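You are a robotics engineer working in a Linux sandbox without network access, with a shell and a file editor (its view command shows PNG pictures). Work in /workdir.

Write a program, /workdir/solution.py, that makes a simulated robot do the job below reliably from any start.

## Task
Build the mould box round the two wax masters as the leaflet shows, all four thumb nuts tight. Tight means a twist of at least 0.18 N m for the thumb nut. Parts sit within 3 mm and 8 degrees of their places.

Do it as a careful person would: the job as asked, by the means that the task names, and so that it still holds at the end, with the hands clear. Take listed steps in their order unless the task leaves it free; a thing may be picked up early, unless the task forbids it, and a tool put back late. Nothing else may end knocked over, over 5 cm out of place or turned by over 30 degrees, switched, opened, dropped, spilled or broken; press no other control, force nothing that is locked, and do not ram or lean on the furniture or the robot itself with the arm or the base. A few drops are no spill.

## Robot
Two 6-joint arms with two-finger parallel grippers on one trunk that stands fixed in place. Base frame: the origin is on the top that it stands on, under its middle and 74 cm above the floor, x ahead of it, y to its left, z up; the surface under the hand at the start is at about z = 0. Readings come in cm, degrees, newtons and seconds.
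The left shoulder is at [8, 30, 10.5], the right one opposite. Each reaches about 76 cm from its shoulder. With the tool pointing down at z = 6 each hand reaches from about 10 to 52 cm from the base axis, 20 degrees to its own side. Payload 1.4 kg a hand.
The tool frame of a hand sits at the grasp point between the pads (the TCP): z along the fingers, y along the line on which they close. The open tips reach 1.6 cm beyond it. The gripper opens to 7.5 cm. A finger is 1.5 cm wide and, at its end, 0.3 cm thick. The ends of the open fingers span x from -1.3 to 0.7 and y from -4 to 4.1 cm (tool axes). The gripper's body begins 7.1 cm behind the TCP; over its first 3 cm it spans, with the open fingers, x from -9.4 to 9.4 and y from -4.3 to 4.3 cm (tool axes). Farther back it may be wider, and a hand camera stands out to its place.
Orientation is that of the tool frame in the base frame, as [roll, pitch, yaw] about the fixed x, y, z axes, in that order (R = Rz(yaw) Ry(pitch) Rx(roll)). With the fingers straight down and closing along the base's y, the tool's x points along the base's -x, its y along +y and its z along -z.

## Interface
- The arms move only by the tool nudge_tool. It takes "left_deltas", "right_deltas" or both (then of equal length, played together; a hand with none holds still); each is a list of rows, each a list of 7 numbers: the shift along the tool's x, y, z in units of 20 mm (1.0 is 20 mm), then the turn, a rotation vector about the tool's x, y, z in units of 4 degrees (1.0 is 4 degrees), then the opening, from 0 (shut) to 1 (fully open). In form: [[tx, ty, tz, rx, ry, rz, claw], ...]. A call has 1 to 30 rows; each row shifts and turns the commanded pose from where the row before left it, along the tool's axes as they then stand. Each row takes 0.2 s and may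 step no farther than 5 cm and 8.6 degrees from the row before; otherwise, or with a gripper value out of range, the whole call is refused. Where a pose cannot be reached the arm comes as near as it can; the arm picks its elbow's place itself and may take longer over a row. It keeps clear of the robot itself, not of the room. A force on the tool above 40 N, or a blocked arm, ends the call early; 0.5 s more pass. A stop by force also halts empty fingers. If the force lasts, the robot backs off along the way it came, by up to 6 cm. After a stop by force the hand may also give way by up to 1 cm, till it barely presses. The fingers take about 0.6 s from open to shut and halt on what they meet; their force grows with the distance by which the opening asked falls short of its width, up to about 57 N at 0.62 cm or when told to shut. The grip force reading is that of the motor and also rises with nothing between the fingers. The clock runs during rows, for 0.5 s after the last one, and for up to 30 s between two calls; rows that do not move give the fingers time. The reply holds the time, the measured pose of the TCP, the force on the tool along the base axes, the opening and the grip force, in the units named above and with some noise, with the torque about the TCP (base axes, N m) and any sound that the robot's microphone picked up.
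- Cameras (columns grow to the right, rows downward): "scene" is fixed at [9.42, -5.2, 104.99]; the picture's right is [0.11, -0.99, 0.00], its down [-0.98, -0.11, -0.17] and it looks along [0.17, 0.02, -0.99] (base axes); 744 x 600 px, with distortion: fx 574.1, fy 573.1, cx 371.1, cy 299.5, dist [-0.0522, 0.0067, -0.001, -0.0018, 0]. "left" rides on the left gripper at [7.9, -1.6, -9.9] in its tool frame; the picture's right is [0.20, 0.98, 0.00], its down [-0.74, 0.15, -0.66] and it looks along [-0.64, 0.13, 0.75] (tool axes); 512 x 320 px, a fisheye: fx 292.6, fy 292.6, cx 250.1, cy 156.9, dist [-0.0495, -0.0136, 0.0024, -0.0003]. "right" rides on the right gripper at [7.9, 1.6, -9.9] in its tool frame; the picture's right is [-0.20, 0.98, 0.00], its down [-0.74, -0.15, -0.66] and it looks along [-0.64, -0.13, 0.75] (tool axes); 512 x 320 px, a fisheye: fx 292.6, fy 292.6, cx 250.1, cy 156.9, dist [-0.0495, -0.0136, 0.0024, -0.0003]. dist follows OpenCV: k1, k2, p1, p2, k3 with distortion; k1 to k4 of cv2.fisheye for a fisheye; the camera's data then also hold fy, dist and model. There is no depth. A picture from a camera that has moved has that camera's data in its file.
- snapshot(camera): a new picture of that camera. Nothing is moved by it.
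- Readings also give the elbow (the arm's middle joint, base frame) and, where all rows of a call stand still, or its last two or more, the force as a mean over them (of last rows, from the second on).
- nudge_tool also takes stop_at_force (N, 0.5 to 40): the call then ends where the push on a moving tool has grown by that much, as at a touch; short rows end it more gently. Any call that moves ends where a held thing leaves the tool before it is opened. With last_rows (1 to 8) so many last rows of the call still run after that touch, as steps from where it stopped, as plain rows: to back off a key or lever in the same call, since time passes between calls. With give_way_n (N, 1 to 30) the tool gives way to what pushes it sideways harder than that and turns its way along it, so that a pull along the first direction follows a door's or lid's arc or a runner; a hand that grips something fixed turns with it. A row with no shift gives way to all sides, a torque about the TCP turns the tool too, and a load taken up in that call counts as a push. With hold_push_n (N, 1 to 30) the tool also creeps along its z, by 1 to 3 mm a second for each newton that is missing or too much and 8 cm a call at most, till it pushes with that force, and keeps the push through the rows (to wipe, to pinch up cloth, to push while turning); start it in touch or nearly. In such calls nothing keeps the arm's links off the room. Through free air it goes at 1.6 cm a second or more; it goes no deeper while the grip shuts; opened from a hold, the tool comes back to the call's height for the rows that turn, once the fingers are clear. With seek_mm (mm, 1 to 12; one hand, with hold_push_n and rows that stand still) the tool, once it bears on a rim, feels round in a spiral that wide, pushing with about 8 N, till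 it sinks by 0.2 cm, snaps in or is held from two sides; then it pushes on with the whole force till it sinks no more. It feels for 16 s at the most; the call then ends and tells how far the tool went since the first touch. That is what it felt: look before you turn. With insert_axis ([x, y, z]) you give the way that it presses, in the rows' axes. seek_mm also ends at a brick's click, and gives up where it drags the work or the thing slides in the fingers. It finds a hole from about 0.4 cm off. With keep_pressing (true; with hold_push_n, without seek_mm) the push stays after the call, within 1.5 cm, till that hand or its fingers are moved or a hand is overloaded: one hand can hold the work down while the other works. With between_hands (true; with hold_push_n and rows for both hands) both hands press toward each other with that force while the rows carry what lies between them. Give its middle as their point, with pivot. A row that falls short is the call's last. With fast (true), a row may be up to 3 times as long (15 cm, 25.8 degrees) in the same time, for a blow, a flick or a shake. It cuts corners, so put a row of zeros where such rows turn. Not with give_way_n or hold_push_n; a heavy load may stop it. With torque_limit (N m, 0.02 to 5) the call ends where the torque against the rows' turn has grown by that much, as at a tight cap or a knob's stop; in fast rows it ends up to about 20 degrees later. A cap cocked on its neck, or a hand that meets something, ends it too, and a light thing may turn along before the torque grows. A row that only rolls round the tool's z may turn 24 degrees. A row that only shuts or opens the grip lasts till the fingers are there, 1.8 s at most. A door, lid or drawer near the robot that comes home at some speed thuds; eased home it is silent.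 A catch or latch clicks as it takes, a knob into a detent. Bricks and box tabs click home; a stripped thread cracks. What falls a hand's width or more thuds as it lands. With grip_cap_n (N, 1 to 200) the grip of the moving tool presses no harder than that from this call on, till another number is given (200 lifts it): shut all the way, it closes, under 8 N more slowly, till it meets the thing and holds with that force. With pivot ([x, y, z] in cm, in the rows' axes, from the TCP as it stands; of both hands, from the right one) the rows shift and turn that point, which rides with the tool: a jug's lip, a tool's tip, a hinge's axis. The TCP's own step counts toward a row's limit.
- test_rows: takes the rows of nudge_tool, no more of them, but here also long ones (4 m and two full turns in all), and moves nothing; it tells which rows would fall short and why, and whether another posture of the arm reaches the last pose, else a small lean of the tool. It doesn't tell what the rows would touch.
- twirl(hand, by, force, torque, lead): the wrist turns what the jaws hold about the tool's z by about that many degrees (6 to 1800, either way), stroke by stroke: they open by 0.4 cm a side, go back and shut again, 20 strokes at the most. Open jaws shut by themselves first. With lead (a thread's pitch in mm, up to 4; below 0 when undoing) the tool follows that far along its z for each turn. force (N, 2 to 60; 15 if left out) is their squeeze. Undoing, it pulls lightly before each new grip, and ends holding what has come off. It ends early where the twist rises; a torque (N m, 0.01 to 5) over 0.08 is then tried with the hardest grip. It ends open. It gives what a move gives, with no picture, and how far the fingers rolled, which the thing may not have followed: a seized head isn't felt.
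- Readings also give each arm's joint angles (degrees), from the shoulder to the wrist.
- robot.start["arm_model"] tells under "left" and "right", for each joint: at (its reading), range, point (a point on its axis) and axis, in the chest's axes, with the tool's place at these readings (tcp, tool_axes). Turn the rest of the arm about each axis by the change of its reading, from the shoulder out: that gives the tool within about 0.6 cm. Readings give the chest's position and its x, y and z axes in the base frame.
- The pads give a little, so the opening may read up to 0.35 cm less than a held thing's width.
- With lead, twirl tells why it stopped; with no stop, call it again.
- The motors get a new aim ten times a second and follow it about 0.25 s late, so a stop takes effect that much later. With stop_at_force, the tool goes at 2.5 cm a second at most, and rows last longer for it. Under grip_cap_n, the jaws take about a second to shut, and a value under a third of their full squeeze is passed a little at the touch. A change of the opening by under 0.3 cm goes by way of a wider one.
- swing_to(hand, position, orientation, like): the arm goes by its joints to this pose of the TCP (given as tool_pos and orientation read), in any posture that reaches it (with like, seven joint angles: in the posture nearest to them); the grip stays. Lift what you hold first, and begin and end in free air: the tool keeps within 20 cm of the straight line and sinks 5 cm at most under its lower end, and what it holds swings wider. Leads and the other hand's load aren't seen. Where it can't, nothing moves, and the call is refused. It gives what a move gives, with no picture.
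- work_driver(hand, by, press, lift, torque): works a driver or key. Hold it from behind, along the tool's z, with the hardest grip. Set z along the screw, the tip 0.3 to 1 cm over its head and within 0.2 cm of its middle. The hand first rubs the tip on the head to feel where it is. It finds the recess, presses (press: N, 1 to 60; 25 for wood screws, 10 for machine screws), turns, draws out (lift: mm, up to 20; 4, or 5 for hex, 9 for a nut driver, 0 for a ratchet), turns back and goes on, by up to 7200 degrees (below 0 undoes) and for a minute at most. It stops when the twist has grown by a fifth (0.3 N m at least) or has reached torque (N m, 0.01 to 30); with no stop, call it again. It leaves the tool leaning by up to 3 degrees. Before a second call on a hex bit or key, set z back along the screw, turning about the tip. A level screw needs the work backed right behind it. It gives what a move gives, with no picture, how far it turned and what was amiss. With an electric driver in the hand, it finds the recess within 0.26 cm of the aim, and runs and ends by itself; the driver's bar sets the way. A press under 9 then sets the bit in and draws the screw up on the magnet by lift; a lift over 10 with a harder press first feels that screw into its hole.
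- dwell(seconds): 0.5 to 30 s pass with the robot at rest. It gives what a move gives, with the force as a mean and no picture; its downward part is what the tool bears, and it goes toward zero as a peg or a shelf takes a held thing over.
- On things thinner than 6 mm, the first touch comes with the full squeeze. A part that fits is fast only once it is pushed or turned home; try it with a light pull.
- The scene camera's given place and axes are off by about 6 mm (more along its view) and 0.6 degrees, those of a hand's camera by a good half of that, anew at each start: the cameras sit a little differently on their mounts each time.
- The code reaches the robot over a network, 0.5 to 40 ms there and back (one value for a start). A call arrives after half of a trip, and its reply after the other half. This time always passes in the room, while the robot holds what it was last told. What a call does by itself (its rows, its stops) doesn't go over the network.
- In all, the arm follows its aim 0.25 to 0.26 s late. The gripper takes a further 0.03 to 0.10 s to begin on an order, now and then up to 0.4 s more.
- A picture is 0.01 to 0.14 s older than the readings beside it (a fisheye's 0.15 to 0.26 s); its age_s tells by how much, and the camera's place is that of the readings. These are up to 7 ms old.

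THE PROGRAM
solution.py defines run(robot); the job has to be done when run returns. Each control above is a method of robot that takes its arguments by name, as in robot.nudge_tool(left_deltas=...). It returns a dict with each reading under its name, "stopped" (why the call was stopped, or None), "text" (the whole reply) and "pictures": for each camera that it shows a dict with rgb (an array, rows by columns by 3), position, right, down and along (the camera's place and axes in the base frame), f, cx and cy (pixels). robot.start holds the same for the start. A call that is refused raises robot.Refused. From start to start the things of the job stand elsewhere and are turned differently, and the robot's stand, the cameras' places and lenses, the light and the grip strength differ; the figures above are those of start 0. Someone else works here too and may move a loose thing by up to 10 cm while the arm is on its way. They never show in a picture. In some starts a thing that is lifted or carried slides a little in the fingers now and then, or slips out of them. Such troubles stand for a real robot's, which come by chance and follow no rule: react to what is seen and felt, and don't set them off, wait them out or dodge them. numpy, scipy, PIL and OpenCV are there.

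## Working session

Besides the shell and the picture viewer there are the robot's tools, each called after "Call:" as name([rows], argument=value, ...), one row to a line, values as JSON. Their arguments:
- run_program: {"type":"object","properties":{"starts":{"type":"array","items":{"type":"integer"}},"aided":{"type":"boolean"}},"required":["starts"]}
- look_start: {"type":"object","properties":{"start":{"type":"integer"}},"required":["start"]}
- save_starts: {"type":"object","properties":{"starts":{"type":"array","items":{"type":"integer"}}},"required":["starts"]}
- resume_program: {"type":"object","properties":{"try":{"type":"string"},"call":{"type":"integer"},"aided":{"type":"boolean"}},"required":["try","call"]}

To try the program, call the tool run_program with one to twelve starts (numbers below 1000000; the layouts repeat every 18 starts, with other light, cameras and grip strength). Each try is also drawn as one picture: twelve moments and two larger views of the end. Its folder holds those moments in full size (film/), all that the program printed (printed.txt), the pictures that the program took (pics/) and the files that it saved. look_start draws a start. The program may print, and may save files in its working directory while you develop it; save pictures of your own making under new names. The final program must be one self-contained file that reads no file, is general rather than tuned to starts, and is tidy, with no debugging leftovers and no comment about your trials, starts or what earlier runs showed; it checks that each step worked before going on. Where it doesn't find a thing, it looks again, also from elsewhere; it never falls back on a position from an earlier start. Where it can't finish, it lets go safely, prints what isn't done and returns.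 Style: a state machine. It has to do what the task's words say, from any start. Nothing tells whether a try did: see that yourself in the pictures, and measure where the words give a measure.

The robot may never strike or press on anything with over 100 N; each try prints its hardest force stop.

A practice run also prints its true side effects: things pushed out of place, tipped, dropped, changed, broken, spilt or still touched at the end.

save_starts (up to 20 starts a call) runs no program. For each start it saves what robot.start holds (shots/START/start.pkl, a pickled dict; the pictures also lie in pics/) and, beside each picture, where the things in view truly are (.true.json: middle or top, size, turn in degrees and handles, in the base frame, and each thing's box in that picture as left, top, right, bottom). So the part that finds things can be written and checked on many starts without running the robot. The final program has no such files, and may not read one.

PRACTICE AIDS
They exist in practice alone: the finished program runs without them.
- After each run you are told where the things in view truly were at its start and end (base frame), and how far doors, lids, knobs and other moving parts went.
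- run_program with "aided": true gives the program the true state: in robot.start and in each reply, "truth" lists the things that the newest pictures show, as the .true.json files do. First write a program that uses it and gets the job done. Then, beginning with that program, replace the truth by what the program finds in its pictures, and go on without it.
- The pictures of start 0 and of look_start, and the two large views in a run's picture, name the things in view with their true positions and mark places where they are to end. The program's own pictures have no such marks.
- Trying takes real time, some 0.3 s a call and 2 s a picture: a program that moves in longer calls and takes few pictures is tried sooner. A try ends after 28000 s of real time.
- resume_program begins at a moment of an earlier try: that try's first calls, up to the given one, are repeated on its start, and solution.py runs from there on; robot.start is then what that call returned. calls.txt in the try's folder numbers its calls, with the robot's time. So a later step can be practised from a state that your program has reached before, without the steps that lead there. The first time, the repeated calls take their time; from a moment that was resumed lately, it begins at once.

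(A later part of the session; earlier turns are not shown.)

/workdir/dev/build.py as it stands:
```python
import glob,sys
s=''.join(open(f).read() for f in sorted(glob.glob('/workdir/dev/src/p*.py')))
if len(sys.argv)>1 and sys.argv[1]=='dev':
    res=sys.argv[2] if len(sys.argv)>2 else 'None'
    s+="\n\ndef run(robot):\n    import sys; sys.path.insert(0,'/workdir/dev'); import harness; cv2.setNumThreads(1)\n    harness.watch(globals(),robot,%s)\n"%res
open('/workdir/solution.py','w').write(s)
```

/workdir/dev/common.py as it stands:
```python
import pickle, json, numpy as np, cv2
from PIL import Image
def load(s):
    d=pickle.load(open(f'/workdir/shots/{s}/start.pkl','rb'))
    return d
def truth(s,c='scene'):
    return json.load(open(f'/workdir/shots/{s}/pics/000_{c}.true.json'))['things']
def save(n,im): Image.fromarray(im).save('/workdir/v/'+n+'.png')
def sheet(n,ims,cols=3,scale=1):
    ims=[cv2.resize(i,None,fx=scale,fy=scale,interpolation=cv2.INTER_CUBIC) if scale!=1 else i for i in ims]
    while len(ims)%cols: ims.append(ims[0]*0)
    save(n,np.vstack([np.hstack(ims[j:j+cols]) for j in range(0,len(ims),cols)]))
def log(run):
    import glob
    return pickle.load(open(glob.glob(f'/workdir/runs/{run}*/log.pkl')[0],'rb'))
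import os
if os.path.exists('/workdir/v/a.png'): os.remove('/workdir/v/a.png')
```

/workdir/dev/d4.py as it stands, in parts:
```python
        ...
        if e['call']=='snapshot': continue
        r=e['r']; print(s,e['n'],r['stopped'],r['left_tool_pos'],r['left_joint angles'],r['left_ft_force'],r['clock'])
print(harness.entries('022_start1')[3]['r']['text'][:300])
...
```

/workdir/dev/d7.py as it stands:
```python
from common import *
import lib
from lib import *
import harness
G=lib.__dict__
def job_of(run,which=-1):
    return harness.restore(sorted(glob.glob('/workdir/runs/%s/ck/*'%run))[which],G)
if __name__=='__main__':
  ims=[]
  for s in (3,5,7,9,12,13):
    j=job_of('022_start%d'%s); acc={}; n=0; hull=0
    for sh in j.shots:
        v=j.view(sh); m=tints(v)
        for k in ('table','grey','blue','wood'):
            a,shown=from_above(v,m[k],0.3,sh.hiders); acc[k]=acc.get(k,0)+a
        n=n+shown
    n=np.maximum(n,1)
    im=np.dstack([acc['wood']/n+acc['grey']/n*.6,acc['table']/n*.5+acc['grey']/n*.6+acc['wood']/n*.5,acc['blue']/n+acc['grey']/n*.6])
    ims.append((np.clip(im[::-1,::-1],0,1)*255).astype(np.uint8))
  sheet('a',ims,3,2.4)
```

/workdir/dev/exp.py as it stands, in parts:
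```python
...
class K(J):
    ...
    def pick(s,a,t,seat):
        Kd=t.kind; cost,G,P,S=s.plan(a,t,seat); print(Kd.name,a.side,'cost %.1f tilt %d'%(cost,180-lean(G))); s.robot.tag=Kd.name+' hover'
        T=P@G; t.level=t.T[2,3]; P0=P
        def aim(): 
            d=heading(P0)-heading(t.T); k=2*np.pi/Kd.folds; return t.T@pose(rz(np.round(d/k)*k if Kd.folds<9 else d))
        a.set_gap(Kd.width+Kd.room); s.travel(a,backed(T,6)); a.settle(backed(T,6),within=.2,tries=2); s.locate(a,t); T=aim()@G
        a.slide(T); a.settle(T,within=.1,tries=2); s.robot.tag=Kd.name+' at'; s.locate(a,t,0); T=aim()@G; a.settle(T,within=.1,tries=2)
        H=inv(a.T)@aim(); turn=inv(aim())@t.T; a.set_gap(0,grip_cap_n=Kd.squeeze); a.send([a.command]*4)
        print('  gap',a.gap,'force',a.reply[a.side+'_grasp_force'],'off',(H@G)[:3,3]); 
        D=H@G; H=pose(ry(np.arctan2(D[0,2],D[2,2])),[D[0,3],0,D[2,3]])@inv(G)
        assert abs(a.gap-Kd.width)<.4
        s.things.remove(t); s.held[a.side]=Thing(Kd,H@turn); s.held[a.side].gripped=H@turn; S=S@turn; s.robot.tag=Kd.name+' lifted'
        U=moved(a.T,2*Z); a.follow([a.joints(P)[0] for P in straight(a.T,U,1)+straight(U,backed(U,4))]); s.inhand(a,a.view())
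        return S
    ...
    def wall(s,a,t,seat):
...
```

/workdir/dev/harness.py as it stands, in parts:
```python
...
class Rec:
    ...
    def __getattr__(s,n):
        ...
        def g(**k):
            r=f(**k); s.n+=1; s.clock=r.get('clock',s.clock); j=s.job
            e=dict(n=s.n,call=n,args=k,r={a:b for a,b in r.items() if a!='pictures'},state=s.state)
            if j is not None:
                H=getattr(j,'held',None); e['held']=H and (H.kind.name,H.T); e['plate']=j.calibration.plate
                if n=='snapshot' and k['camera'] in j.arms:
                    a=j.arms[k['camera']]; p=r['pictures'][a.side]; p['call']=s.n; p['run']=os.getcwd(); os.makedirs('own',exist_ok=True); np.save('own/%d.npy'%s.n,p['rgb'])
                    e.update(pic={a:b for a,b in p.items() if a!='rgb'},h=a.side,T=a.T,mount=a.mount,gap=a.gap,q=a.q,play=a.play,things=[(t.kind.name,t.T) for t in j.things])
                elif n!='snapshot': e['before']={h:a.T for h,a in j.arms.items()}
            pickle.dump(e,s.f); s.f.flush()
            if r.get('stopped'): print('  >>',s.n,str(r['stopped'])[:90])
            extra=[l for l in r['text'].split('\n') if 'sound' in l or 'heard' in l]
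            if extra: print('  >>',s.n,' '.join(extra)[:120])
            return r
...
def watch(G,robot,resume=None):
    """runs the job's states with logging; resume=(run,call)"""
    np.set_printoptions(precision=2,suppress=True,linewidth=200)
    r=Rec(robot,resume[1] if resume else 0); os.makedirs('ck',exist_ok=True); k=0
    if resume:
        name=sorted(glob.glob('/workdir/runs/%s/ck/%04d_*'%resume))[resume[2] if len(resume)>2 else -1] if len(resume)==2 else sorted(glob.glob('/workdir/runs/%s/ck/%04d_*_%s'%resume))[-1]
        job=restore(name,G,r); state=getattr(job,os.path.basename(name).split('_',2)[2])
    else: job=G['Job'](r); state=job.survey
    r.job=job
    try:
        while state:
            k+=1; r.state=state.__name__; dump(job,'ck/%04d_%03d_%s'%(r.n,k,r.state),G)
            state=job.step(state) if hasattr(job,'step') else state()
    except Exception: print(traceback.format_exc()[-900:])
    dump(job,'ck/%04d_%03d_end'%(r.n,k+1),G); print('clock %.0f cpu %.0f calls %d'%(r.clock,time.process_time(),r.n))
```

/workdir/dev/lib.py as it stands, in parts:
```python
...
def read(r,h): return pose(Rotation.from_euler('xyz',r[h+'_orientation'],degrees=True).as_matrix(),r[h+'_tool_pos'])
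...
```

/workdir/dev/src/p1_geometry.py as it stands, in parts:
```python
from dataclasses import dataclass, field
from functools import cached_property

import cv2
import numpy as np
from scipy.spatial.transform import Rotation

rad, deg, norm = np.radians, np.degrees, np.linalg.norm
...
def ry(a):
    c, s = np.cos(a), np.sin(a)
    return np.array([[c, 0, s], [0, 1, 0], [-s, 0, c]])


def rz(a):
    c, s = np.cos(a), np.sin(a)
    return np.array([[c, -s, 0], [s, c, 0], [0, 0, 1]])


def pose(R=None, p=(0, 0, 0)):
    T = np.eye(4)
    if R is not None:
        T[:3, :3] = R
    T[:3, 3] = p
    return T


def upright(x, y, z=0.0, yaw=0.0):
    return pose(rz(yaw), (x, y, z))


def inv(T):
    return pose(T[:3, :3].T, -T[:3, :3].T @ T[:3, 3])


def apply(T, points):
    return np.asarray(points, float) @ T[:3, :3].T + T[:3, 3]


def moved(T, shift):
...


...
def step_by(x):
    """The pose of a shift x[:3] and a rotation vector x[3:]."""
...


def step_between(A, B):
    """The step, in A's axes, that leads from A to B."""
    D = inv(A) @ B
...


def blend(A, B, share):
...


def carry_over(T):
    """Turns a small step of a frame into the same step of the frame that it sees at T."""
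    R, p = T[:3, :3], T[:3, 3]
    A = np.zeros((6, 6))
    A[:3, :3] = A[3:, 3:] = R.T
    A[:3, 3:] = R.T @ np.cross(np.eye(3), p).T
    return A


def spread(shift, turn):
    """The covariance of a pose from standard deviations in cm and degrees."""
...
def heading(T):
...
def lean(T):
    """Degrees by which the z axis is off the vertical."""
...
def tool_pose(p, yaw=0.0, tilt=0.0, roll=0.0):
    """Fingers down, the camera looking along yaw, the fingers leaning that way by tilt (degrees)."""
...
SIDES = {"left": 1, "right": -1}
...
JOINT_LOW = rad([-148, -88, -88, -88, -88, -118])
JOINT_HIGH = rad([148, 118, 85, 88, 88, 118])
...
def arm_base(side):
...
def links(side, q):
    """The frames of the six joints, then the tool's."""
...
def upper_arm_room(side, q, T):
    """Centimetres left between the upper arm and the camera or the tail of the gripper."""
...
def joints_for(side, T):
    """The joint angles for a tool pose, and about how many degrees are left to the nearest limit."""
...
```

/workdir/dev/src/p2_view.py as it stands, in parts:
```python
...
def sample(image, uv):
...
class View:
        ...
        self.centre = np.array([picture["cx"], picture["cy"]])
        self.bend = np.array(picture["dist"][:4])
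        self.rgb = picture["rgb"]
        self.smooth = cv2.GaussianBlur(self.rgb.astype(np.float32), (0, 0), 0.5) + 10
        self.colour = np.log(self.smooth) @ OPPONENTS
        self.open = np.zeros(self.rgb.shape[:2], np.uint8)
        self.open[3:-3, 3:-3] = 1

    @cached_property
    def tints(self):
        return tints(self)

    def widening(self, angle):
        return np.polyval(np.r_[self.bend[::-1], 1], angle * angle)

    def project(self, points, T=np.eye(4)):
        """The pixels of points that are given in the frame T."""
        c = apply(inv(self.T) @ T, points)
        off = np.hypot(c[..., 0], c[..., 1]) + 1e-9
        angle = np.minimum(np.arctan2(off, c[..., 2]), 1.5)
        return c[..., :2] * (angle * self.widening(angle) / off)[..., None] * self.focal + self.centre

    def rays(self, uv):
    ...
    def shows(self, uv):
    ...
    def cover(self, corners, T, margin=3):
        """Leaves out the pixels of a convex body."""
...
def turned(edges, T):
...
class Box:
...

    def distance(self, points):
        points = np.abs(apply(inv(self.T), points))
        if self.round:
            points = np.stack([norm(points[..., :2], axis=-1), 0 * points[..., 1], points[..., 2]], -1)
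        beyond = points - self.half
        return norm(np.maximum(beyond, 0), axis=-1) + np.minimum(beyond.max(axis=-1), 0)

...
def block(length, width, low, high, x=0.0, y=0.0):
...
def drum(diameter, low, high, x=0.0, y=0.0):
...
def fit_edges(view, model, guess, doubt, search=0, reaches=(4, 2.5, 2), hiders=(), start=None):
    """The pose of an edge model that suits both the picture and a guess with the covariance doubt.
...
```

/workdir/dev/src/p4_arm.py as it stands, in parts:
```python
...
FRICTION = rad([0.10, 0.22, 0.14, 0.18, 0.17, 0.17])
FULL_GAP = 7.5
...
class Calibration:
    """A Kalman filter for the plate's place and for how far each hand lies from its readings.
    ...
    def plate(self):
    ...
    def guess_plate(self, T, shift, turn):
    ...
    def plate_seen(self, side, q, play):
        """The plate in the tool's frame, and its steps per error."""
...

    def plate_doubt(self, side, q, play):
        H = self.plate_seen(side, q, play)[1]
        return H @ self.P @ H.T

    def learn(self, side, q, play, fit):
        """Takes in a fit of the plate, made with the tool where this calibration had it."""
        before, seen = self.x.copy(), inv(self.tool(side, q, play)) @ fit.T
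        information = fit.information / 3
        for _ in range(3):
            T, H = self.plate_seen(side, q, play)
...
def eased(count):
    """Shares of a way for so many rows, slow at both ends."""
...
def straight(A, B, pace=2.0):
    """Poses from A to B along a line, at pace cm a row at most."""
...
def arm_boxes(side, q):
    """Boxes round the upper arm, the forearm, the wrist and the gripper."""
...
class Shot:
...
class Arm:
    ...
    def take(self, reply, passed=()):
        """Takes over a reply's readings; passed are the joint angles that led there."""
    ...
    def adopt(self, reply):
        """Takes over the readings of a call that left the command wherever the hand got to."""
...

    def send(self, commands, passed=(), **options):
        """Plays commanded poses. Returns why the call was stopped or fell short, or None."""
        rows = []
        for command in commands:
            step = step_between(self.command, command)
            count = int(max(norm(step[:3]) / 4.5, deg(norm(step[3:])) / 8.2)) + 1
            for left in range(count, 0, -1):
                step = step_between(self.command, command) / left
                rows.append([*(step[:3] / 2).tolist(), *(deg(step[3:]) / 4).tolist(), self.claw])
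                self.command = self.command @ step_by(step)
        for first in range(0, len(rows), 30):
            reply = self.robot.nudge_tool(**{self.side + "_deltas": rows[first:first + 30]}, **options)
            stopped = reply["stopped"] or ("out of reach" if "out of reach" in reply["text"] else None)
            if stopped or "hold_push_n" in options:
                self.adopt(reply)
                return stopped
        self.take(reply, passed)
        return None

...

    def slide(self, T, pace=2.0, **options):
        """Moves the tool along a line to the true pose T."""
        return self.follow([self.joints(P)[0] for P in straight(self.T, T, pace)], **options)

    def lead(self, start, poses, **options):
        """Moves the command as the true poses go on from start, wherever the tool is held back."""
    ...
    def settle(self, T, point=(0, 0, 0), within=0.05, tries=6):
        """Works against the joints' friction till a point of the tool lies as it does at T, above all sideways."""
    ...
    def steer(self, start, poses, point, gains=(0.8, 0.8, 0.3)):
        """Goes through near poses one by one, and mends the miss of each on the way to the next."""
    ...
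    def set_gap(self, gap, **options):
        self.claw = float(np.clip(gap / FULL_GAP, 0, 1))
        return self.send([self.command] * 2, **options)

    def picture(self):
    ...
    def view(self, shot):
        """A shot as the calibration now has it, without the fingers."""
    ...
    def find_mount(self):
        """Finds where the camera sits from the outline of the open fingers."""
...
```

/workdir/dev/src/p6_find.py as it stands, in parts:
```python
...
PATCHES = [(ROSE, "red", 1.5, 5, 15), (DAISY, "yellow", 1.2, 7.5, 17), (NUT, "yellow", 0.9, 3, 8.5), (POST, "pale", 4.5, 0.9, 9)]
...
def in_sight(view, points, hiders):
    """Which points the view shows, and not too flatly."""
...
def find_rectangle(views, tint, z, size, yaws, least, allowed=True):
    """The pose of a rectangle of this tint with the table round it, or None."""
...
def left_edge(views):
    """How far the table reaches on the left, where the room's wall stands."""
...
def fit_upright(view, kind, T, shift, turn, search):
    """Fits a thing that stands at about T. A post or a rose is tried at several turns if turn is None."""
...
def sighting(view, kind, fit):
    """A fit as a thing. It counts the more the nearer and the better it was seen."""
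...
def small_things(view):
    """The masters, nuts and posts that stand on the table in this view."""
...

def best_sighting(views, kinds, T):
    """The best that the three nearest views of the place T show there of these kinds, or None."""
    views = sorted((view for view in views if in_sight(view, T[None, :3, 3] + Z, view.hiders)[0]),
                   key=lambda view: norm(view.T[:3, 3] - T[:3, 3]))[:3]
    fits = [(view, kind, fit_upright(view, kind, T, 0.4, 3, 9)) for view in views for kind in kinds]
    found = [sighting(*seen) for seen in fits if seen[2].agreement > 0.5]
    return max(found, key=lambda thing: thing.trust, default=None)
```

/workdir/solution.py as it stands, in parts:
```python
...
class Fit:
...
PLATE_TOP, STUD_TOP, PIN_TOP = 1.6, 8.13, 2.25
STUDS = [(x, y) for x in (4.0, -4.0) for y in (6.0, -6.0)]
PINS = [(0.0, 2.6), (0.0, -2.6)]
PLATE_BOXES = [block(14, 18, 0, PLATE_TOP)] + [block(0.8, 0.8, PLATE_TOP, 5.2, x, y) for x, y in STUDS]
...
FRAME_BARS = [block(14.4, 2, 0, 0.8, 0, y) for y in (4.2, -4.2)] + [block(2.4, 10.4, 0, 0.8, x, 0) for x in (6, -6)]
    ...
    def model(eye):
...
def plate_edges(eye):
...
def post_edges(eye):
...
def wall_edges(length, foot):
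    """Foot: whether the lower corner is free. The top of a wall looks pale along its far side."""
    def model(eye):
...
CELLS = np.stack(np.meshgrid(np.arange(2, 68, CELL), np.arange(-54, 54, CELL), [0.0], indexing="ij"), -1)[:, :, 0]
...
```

View /workdir/v/a.png

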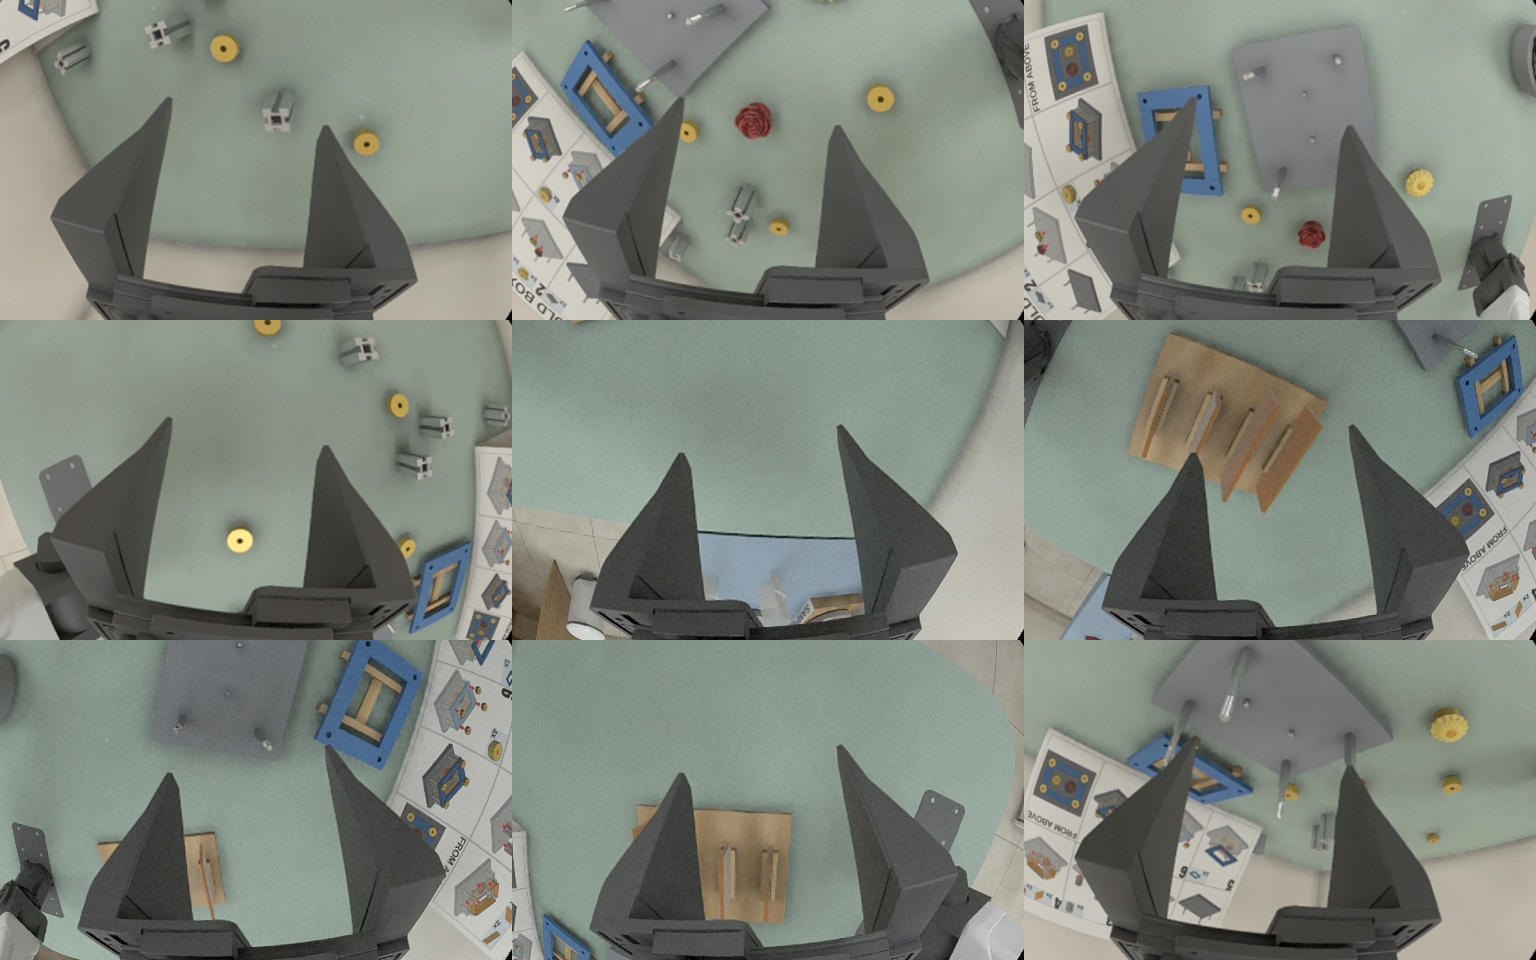

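```bash
cd /workdir/dev; cat > d9.py <<'E'
from d7 import *
for s in (13,7,12):
    j=job_of('022_start%d'%s); V=[j.view(sh) for sh in j.shots]
    leaf=find_rectangle(V,'grey',0,(4,42),np.arange(-10,11,1),.2,CELLS[...,0]>48); out=[]
    P=np.stack(np.meshgrid([0.],np.arange(-26,26,.15),np.arange(34,-1,-.15),indexing='ij'),-1)[0].transpose(1,0,2)
    for lean_ in range(0,45,4):
      for dx in (-2.5,-2,-1.5):
        T=leaf@pose(ry(rad(lean_)),(dx,0,0)); I=[];M=[]
        for v in V:
            uv=v.project(P,T); g=sample(v.colour,uv)[...,0]; I.append(cv2.GaussianBlur(g,(0,0),2)-cv2.GaussianBlur(g,(0,0),10)); M.append(cv2.erode(v.shows(uv).astype(np.uint8),np.ones((21,21)))*(np.abs(P[...,1])<20)*(P[...,2]>1))
        I=np.array(I)*M; M=np.array(M); out.append((((I.sum(0)**2-(I**2).sum(0)).sum())/((M.sum(0)-1)*(I**2).sum(0)).sum(),lean_,dx))
    b=max(out); print(s,sorted(out)[-3:])
    T=leaf@pose(ry(rad(b[1])),(b[2],0,0)); a=0;n=0
    for v in V:
        uv=v.project(P,T); m=v.shows(uv)[...,None]; a=a+sample(v.smooth,uv)*m; n=n+m
    globals().setdefault('ims',[]).append((a/np.maximum(n,1)).clip(0,255).astype(np.uint8))
sheet('a',ims,3)
E
python3 d9.py
```

```text
13 [(np.float64(0.8827794240977466), 20, -2), (np.float64(0.8925945136137853), 24, -2.5), (np.float64(0.8980352359991154), 20, -2.5)]
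7 [(np.float64(0.9103550531546718), 20, -2.5), (np.float64(0.9284734246074878), 20, -2), (np.float64(0.9407921976980549), 24, -2.5)]
12 [(np.float64(0.9098469996207369), 20, -1.5), (np.float64(0.9106552010752893), 24, -2.5), (np.float64(0.9247275145907169), 24, -2)]
```

View /workdir/v/a.png

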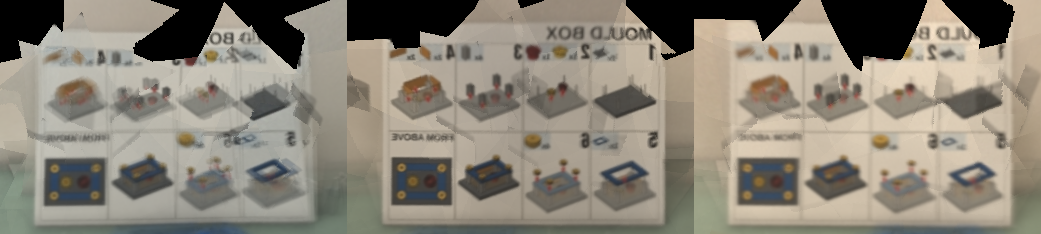

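```bash
cd /workdir/dev; python3 - <<'E'
p='src/p4_arm.py'; s=open(p).read()
a=s.index("    def send(self"); b=s.index("    def slide(self")
s=s[:a]+'''    def send(self, commands, passed=(), gap=None, **options):
        """Plays commanded poses, after the fingers have gone to a new gap if one is given.

        Returns why the call was stopped or fell short, or None."""
        if gap is not None:
            self.claw, commands = float(np.clip(gap / FULL_GAP, 0, 1)), [self.command] + commands
        rows, stride = [], 3 if options.get("fast") else 1
        for command in commands:
            step = step_between(self.command, command)
            count = int(max(norm(step[:3]) / 4.5, deg(norm(step[3:])) / 8.2) / stride) + 1
            for left in range(count, 0, -1):
                step = step_between(self.command, command) / left
                rows.append([*(step[:3] / 2).tolist(), *(deg(step[3:]) / 4).tolist(), self.claw])
                self.command = self.command @ step_by(step)
        for first in range(0, len(rows), 30):
            reply = self.robot.nudge_tool(**{self.side + "_deltas": rows[first:first + 30]}, **options)
            stopped = reply["stopped"] or ("out of reach" if "out of reach" in reply["text"] else None)
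            if stopped:
                self.adopt(reply)
                return stopped
        self.take(reply, passed)
        return None

    def follow(self, path, free=True, **options):
        """Goes through joint angles, leading each joint by its friction. Returns why it was stopped, or None.

        In free air, the place where it comes to rest tells where the command truly lies."""
        commands, before = [], self.q
        for q in path:
            self.way, before = np.clip(self.way + (q - before) / rad(0.2), -1, 1), q
            commands.append(links(self.side, q + FRICTION * self.way)[-1])
        stopped = self.send(commands + commands[-1:] * 2, path, **options)
        if free and not stopped:
            implied = links(self.side, self.q + FRICTION * self.way)[-1]
            drift = step_between(self.command, implied)
            self.command = blend(self.command, implied, np.clip(max(norm(drift[:3]) / 0.6, deg(norm(drift[3:])) / 1.5), 0.3, 1))
        return stopped

    def trace(self, poses, **options):
        """Goes through true poses."""
        return self.follow([self.joints(T)[0] for T in poses], **options)

'''+s[b:]
s=s.replace("return self.follow([self.joints(P)[0] for P in straight(self.T, T, pace)], **options)","return self.trace(straight(self.T, T, pace), **options)")
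s=s.replace('''        self.claw = float(np.clip(gap / FULL_GAP, 0, 1))
        return self.send([self.command] * 2, **options)
''','''        return self.send([self.command], gap=gap, **options)

    @property
    def twist(self):
        """The torque about the vertical, N m."""
        return self.reply[self.side + "_ft_torque"][2]
''')
s=s.replace('''    def plate_doubt(self, side, q, play):
        H = self.plate_seen(side, q, play)[1]
        return H @ self.P @ H.T
''','''    def plate_doubt(self, side, q, play):
        H = self.plate_seen(side, q, play)[1]
        return H @ self.P @ H.T

    def level_doubt(self, side, q, play, T):
        """By how many centimetres the hand may misjudge the height of the table at T."""
        A = carry_over(inv(self.plate) @ T)
        return np.sqrt(A[2] @ self.plate_doubt(side, q, play) @ A[2])
''')
open(p,'w').write(s)
p='src/p1_geometry.py'; s=open(p).read()
s=s.replace("import cached_property","import cache, cached_property").replace("from dataclasses","from collections import Counter\nfrom dataclasses").replace("cached_property\n","cached_property\nfrom itertools import product\n",1)
s=s.replace("from scipy.spatial","from scipy.optimize import linear_sum_assignment\nfrom scipy.spatial")
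s=s.replace('''def carry_over(T):''','''def near(A, B, shift, turn):
    """Whether two poses lie within so many centimetres and degrees."""
    step = step_between(A, B)
    return norm(step[:3]) < shift and deg(norm(step[3:])) < turn


def carry_over(T):''')
open(p,'w').write(s)
E
cat > src/p5_plan.py <<'E'


# ======================================================================================
# The kinds of things, how they are gripped, and where they belong
# ======================================================================================

@dataclass(eq=False)
class Kind:
    name: str
    boxes: list
    edges: object = None
    folds: int = 2                  # in so many turns about its z it is the same
    holds: list = ()                # poses of the tool in its frame, each with a cost
    width: float = 0.0              # between the pads
    room: float = 2.0               # by which the fingers stand wider on the way in
    squeeze: float = 30.0
    entry: float = 0.0              # above its seat, where it meets what guides it
    rise: float = 7.5               # above its seat, where it clears all that is there
    held_edges: object = None


@dataclass(eq=False)
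class Thing:
    kind: Kind
    T: np.ndarray
    trust: float = 0.0

    @property
    def boxes(self):
        return [box.at(self.T) for box in self.kind.boxes]

    @property
    def place(self):
        return self.T[:3, 3]


@dataclass(eq=False)
class Seat:
    kind: Kind
    T: np.ndarray                   # in the plate's frame
    filled: bool = False
    proud: float = 0.0              # by which a nut still stands above it

    @property
    def done(self):
        return self.filled and not self.proud


def holds_at(places, best):
    return [(tool_pose(p, 0, tilt), cost + abs(tilt - best) / 25) for p, cost in places for tilt in (0, 10, 20, 30, 38, 45)]


def wall_kind(name, length):
    return Kind(name, [block(length, 0.4, 0, 4.4)], wall_edges(length, False), 2, holds_at([((3.3 - length / 2, 0, 4.1), 0)], 15),
                width=0.4, room=1.6, squeeze=40, entry=4.5, rise=5.4, held_edges=wall_edges(length, True))


ROSE = Kind("rose", [drum(3.7, 0, 2.6)], rose_edges, 24, holds_at([((0, 0, 2.2), 0)], 10), width=3.6, entry=0.65)
DAISY = Kind("daisy", [drum(3.8, 0, 2.2)], daisy_edges, 24, holds_at([((0, 0, 2.1), 0)], 10), width=3.7, entry=0.65)
POST = Kind("post", [block(2.2, 2.2, 0, 4.5)], post_edges, 4, holds_at([((0, 0, 3.6), 0), ((0, 0, 2.6), 0.4)], 10),
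            width=2.2, entry=6.53, rise=9.0)
LONG_WALL, SHORT_WALL = WALLS = wall_kind("long wall", 10.5), wall_kind("short wall", 6.5)
FRAME = Kind("frame", FRAME_BARS, frame_edges, 2,
             holds_at([((x, y, z), abs(x) / 3 + z - 1.15) for x in (0, -1.7, 1.7) for y in (4.2, -4.2) for z in (1.15, 1.75)], 15),
             width=2.0, room=1.8, squeeze=50, entry=2.03, rise=4.0)
NUT = Kind("nut", [drum(2.5, 0, 1.6)], nut_edges, 24, holds_at([((0, 0, 1.9), 0)], 0), width=2.5, squeeze=25, entry=1.23, rise=3.7)
WALL_REST = Kind("wall rest", [block(13, 16.5, 0, 0.8)] + [block(6, 1.4, 0, 1.8, 0, y) for y in (-6.3, -2.1, 2.1, 6.3)])
FRAME_REST = Kind("frame rest", [block(1.2, 13.4, 0, 1.2, x) for x in (3.5, -3.5)] + [block(7, 2, 0, 1.2)])
LEAFLET = Kind("leaflet", [Box(pose(ry(rad(22)), (-2.4, 0, 0)) @ pose(None, (4, 0, 15)), np.array([4, 21.3, 16]))])
THREAD_START, THREAD_PITCH = 0.8, 0.13


def leaflet_steps():
    """The seats, step by step. Within a step the order is free."""
    return [[Seat(kind, upright(*pin, PLATE_TOP)) for kind, pin in zip((ROSE, DAISY), PINS)],
            [Seat(POST, upright(*stud, PLATE_TOP)) for stud in STUDS],
            [Seat(LONG_WALL, upright(x, 0, PLATE_TOP, np.pi / 2)) for x in (4, -4)]
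            + [Seat(SHORT_WALL, upright(0, y, PLATE_TOP)) for y in (6, -6)],
            [Seat(FRAME, upright(0, 0, 6.1, np.pi / 2))],
            [Seat(NUT, upright(*stud, 6.9), proud=THREAD_START) for stud in STUDS]]


# ======================================================================================
# Planning
# ======================================================================================

@cache
def hand_points(side, gap):
    """Points on the surface of the gripper and of its camera, in the tool's frame."""
    points = []
    for z in (1.62, 1.2, 0.6, 0, -0.6, -1.2, -1.9, -2.6, -3.3, -4, -4.7):
        back = np.interp(z, (-4.6, -3.5, -2.2, 1.4, 1.62), (-9, -6, -4, -0.8, -0.3))
        thick = np.interp(z, (-4.6, -0.97, 1.62), (2.25, 0.73, 0.31))
        points += [(x, sign * (gap / 2 + y), z) for x in np.linspace(back, 0.5, int((0.5 - back) / 0.8) + 2)
                   for sign in (-1, 1) for y in (0, thick)]
    points += [(x, y, -5.5) for x in np.linspace(-9.4, 0.6, 10) for y in np.linspace(-4.6, 4.6, 9)]
    points += [(x, y, z) for x in (-9.4, -4.4, 0.6) for y in (-4.6, 0, 4.6) for z in (-8, -11, -15, -20)]
    camera = Box(pose(None, (8.6, -1.6 * SIDES[side], -10.6)), np.full(3, 1.6)).points(1.6)
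    return np.vstack([points, camera, [(x, -0.2 * x * SIDES[side], -10.5) for x in (2, 3.5, 5, 6.5)]])


def clearance(points, boxes):
    """The least distance of points from boxes and from the table, up to 3 cm."""
    low, high = points.min(axis=0) - 3, points.max(axis=0) + 3
    least = min(3.0, points[:, 2].min() + 0.5)
    for box in boxes:
        if (box.bounds[1] > low).all() and (box.bounds[0] < high).all():
            least = min(least, box.distance(points).min())
    return least


def arm_room(side, q, T, points, boxes):
    """The clearance of points of the tool at T, of the wrist and of the elbow."""
    joints = [frame[:3, 3] + 6 * way for frame in links(side, q)[2:4] for way in (X, Y, -X, -Y)]
    return min(clearance(apply(T, points), boxes), clearance(np.array(joints), boxes))


def backed(T, rise):
    """A pose drawn back along the fingers till it is so much higher."""
    return T @ pose(None, (0, 0, rise / min(T[2, 2], -0.6)))


def strain(arm, poses, gap, boxes):
    """A cost for how near the poses come to the joints' limits and to the boxes; infinite if too near."""
    if any(joints_for(arm.side, T)[1] < -8 for T in poses):
        return np.inf
    postures = [arm.joints(T, 1) for T in poses]
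    margin = min(15.0, *(margin for _, margin in postures))
    if margin < 3:
        return np.inf
    room = min(arm_room(arm.side, q, T, hand_points(arm.side, gap), boxes) for T, (q, _) in zip(poses, postures))
    return np.inf if room < 0.15 else 6 / margin + 0.5 / min(room, 1.5) + 0.2 * abs(postures[0][0][5])


def taking_strain(arm, kind, T, boxes):
    return strain(arm, [T, backed(T, 6), backed(T, 3), backed(moved(T, 2 * Z), 4.5)], kind.width + kind.room, boxes)


def putting_strain(arm, kind, T, boxes):
    return strain(arm, [T, moved(T, kind.rise * Z)], kind.width + 0.9, boxes)


def turns_of(kind, T):
    """The poses in which a thing at T is the same."""
    return [T @ pose(rz(2 * np.pi * k / kind.folds)) for k in range(kind.folds)]


def spin_range(arm, place, hold, boxes):
    """The widest sweep, clockwise, of a hand that holds a nut there: its first and last turn of the nut's frame."""
    yaws = rad(np.arange(200, -201, -10)) + np.arctan2(*(place - arm_base(arm.side))[1::-1])
    free = [putting_strain(arm, NUT, upright(*place, yaw) @ hold, boxes) < 3 for yaw in yaws]
    ends = np.flatnonzero(np.diff(np.r_[False, free, False])).reshape(-1, 2)
    first, after = max(ends, key=lambda run: run[1] - run[0], default=(0, 1))
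    return yaws[first], yaws[after - 1]


def ways_to(q0, q1):
    """Ways between two postures, first the straight one, then higher, wider and nearer arcs."""
    share = np.linspace(0, 1, 49)[:, None]
    yield q0 + (q1 - q0) * share
    level = q0 + (q1 - q0) * (1 - np.cos(np.pi * np.clip((share - 0.08) / 0.84, 0, 1))) / 2
    height = np.sin(np.pi * np.minimum(np.minimum(share, 1 - share) / 0.5, 0.5))
    for shoulder, elbow in ((4, 0), (8, 0), (13, 0), (0, -12), (0, -25), (20, 8), (30, 20), (45, 35)):
        yield np.clip(level + height * rad([0, -shoulder, elbow, 0, 0, 0]), JOINT_LOW + 0.01, JOINT_HIGH - 0.01)


def paced(side, way, pace=4.0):
    """Joint angles along a way, one set a row."""
    tools = [links(side, q)[-1] for q in way]
    steps = np.array([step_between(A, B) for A, B in zip(tools, tools[1:])])
    rows = np.r_[0, np.cumsum(np.maximum(norm(steps[:, :3], axis=1) / pace, deg(norm(steps[:, 3:], axis=1)) / 7.5) + 1e-6)]
    speed = np.minimum(1, np.minimum(*[np.arange(1, int(rows[-1]) + 5)[::k] for k in (1, -1)]) / 3.5)
    at = np.cumsum(speed) / speed.sum() * rows[-1]
    return np.array([np.interp(at, rows, joint) for joint in way.T]).T


def way_between(arm, T, points, boxes, wanted=1.3):
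    """Joint angles on which the points of the tool's frame reach the pose T clear of the boxes, or None."""
    goal, margin = arm.joints(T)
    if margin < 0:
        return None

    def room(tool, q):
        return min(arm_room(arm.side, q, tool, points, boxes), upper_arm_room(arm.side, q, tool) + wanted)

    ends = [(room(tool, q), tool[:3, 3]) for tool, q in ((arm.T, arm.q), (T, goal))]
    best, least_lack = None, np.inf
    for way in ways_to(arm.q, goal):
        lack = 0.0
        for q in way:
            tool = arm.calibration.tool(arm.side, q, arm.play)
            need = min(wanted, *(free - 0.1 + 0.2 * norm(tool[:3, 3] - place) for free, place in ends))
            free = room(tool, q)
            lack = max(lack, need - free if free > min(need - 0.15, 0.4) else np.inf)
            if lack >= least_lack:
                break
        else:
            best, least_lack = way, lack
            if lack == 0:
                break
    return None if best is None else paced(arm.side, best)
E
python3 - <<'E'
p='/workdir/dev/src/p2_view.py'; s=open(p).read()
s=s.replace('''    def distance(self, points):
        points = np.abs(apply(inv(self.T), points))''','''    @cached_property
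    def bounds(self):
        extent = np.abs(self.T[:3, :3]) @ self.half
        return self.T[:3, 3] - extent, self.T[:3, 3] + extent

    def distance(self, points):
        points = np.abs((points - self.T[:3, 3]) @ self.T[:3, :3])''')
open(p,'w').write(s)
p='/workdir/dev/src/p6_find.py'; s=open(p).read()
a=s.index("def best_sighting")
s=s[:a]+'''def is_gone(view, thing):
    """Whether the view shows plainly that a small thing is no longer there."""
    for kind, tint, z, *_ in PATCHES:
        if kind is thing.kind and norm(thing.place - view.T[:3, 3]) < 40:
            points = thing.place + [(x, y, z) for x, y in product(np.linspace(-1.8, 1.8, 10), repeat=2)]
            return in_sight(view, points, view.hiders).all() and sample(view.tints[tint].astype(np.float32), view.project(points)[None]).sum() < 2
    return False


def best_sighting(views, kind, T):
    """The best that the four nearest views of the place T show of such a thing there; its trust is 0 if that is poor."""
    views = sorted((view for view in views if in_sight(view, T[None, :3, 3] + Z, view.hiders)[0]),
                   key=lambda view: norm(view.T[:3, 3] - T[:3, 3]))[:4]
    fits = [(view, fit_upright(view, kind, T, 0.4, 3, 9)) for view in views]
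    return max((sighting(view, kind, fit) for view, fit in fits if fit.agreement > 0.45),
               key=lambda thing: thing.trust, default=Thing(kind, T))


def find_frame(views):
    """The frame, and its rest if it lies on that."""
    T = find_rectangle(views, "blue", 1.5, (14.4, 10.4), range(0, 180, 5), 0.3)
    if T is None:
        return []
    frame = max((best_sighting(views, FRAME, moved(T, z * Z)) for z in (1.2, 0)), key=lambda thing: thing.trust)
    rest = Thing(FRAME_REST, moved(frame.T, -frame.place[2] * Z))
    return [] if not frame.trust else [frame, rest] if frame.place[2] > 0.6 else [frame]


def find_walls(views):
    """The walls' rest and the walls that stand in its slots, the long ones at one end and the short at the other."""
    T = find_rectangle(views, "wood", 0.4, (13, 16.5), np.arange(0, 180, 2.5), 0.5)
    if T is None:
        return []
    slots = list(zip((LONG_WALL, LONG_WALL, SHORT_WALL, SHORT_WALL), (6.3, 2.1, -2.1, -6.3)))
    walls = max(([best_sighting(views, kind, T @ upright(0, end * y, 0.8)) for kind, y in slots] for end in (1, -1)),
                key=lambda walls: sum(wall.trust for wall in walls))
    return [Thing(WALL_REST, T)] + [wall for wall in walls if wall.trust]


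SPOTS = CELLS[6:-4:6, 6:-12:6].reshape(-1, 3) + 2 * Z


@cache
def lookouts(arm):
    """Poses of the open hand to look from: each with its joint angles, and with how well it shows each of the spots."""
    view, sign = arm.view(Shot(arm.side, arm.robot.start["pictures"][arm.side], arm.q, arm.play, FULL_GAP)), SIDES[arm.side]
    view.open = cv2.erode(view.open, np.ones((23, 23)))
    found = []
    for x, y, z, yaw, tilt, roll in product((20, 28, 36), (0, 9, 18, 27, 36), (15, 21), range(-120, 121, 30), (-30, -15, 0, 15), (-15, 0, 15)):
        T = tool_pose((x, sign * y, z), yaw, tilt, roll)
        q, margin = joints_for(arm.side, T)
        if margin > 12:
            view.T = T @ arm.mount
            distances = norm(SPOTS - view.T[:3, 3], axis=1)
            found.append((T, q, in_sight(view, SPOTS, arm_boxes(arm.side, q)[:2]) * np.clip((54 - distances) / 24, 0, 0.85)))
    return [np.array(column, np.float32) for column in zip(*found)]
'''
open(p,'w').write(s)
E
cat > src/p7_job.py <<'E'


# ======================================================================================
# The cell: the arms, and all that is known of what stands round them
# ======================================================================================

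ROBOT = [drum(9, 0, 100)] + [box for y in (30, -30) for box in (block(9, 20, 0, 0.6, 6, y), drum(11, 0, 12, 6, y))]
LOW_AIR = block(200, 200, 0, 4.6)


def side_wall(y):
    return block(300, 20, 0, 100, 0, y + 10)


def viewpoint(target, yaw, tilt, distance):
    """The tool's pose at which its camera sees a target ahead of the fingers."""
    R = tool_pose((0, 0, 0), yaw, tilt)[:3, :3]
    return pose(R, target - R @ (np.array([7.9, 0, -9.9]) + distance * np.array([-0.44, 0, 0.9])))


class Trouble(Exception):
    """A step did not work."""


class Cell:
    def __init__(self, robot):
        self.robot, self.calibration = robot, Calibration()
        self.arms = {side: Arm(robot, side, self.calibration) for side in SIDES}
        self.steps = leaflet_steps()
        self.room = [block(200, 200, 0, 8.5), block(20, 200, 0, 45, 61), side_wall(42)]    # till it has been seen
        self.plate_known = False
        self.things, self.held = [], None
        self.shots, self.wanted = [], None

    @property
    def seats(self):
        return [seat for step in self.steps for seat in step]

    def pose_of(self, seat):
        return self.calibration.plate @ moved(seat.T, seat.proud * Z)

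    def other(self, arm):
        return next(other for other in self.arms.values() if other is not arm)

    def fixtures(self):
        """The boxes of the robot's stand, of the plate and of what is built on it."""
        built = [box for seat in self.seats if seat.filled for box in Thing(seat.kind, self.pose_of(seat)).boxes]
        return ROBOT + built + [box.at(self.calibration.plate) for box in PLATE_BOXES if self.plate_known]

    def obstacles(self, arm, but=None):
        """What an arm has to keep clear of while the other is parked."""
        other = self.other(arm).side
        loose = [box for thing in self.things if thing is not but for box in thing.boxes]
        return self.room + self.fixtures() + loose + arm_boxes(other, joints_for(other, self.parking(other))[0])

    # ---- moving ----

    @staticmethod
    def parking(side):
        return tool_pose((24, 33 * SIDES[side], 18), 0, 12)

    def park(self, arm):
        if not near(arm.T, self.parking(arm.side), 2, 10):
            self.travel(arm, self.parking(arm.side))

    def use(self, arm):
        self.park(self.other(arm))
        return arm

    def travel(self, arm, T):
        points = [hand_points(arm.side, round(arm.gap, 1))] + [box.points() for box in (self.held.boxes if self.held else [])]
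        way = way_between(arm, T, np.vstack(points), self.obstacles(arm) + [LOW_AIR])
        if way is None:
            raise Trouble("there is no free way")
        self.expect(arm.follow(way))

    @staticmethod
    def expect(stopped):
        if stopped:
            raise Trouble(stopped)

    # ---- seeing ----

    def shoot(self, arm):
        shot, other = arm.shoot(), self.other(arm)
        shot.hiders = arm_boxes(arm.side, arm.q)[:2] + arm_boxes(other.side, other.q)
        return shot

    def view(self, shot, clear=False):
        """A shot as a view. What stands in the way is left out, unless clear is asked for."""
        view = self.arms[shot.side].view(shot)
        view.hiders += ROBOT if clear else self.fixtures() + [box for thing in self.things if thing.kind is LEAFLET for box in thing.boxes]
        return view

    def want(self, weights):
        """Begins a new look round, with a weight for each spot of the table."""
        self.shots, self.wanted = [], weights / weights.sum()

    def look_out(self, last):
        """Takes a shot from where the wanted spots show best, by the last arm if it will do. None if little is left to see."""
        options = []
        for arm in self.arms.values():
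            poses, postures, shown = lookouts(arm)
            gains = shown @ self.wanted
            merits = gains / (1 + 0.25 * np.abs(postures - arm.q).max(axis=1)) * (1 if arm is last else 0.4)
            options += [(merits[k], arm, poses[k].astype(float), postures[k], shown[k]) for k in np.flatnonzero(gains > 0.008)]
        for _, arm, T, q, shown in sorted(options, key=lambda option: -option[0]):
            if arm_room(arm.side, q, T, hand_points(arm.side, FULL_GAP), self.obstacles(arm)) > 2:
                self.wanted = self.wanted * (1 - shown)
                if self.use(arm).gap < FULL_GAP - 0.3:
                    arm.set_gap(FULL_GAP)
                self.travel(arm, T)
                self.shots.append(self.shoot(arm))
                return self.shots[-1]
        return None

    def notice(self, view):
        """Brings the list of small things up to date with a view."""
        self.things = [thing for thing in self.things if not is_gone(view, thing)]
        for seen in small_things(view):
            known = min((thing for thing in self.things if thing.kind is seen.kind),
                        key=lambda thing: norm(thing.place - seen.place), default=None)
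            off = norm(known.place - seen.place) if known else np.inf
            if off > 2.5:
                self.things.append(seen)
            elif seen.trust > 0.8 * known.trust:
                known.T, known.trust = seen.T, seen.trust

    def find_large(self):
        """Looks in the shots for the frame and the walls, as far as they are missing."""
        for finder, kinds in ((find_frame, {FRAME}), (find_walls, set(WALLS))):
            if kinds & set(self.missing()):
                found = finder([self.view(shot) for shot in self.shots])
                if any(thing.kind in kinds for thing in found):
                    renewed = {thing.kind for thing in found}
                    self.things = [thing for thing in self.things if thing.kind not in renewed] + found

    def missing(self):
        """The kinds of which fewer are known than seats are left."""
        return list(Counter(seat.kind for seat in self.seats if not seat.filled) - Counter(thing.kind for thing in self.things))

    def assembly_edges(self, eye):
        """The edges of the plate, and of what is fixed to it well enough to steer by."""
        def bare(kind):
            return [tuple(seat.T[:2, 3]) for seat in self.seats if seat.kind is kind and not seat.filled]

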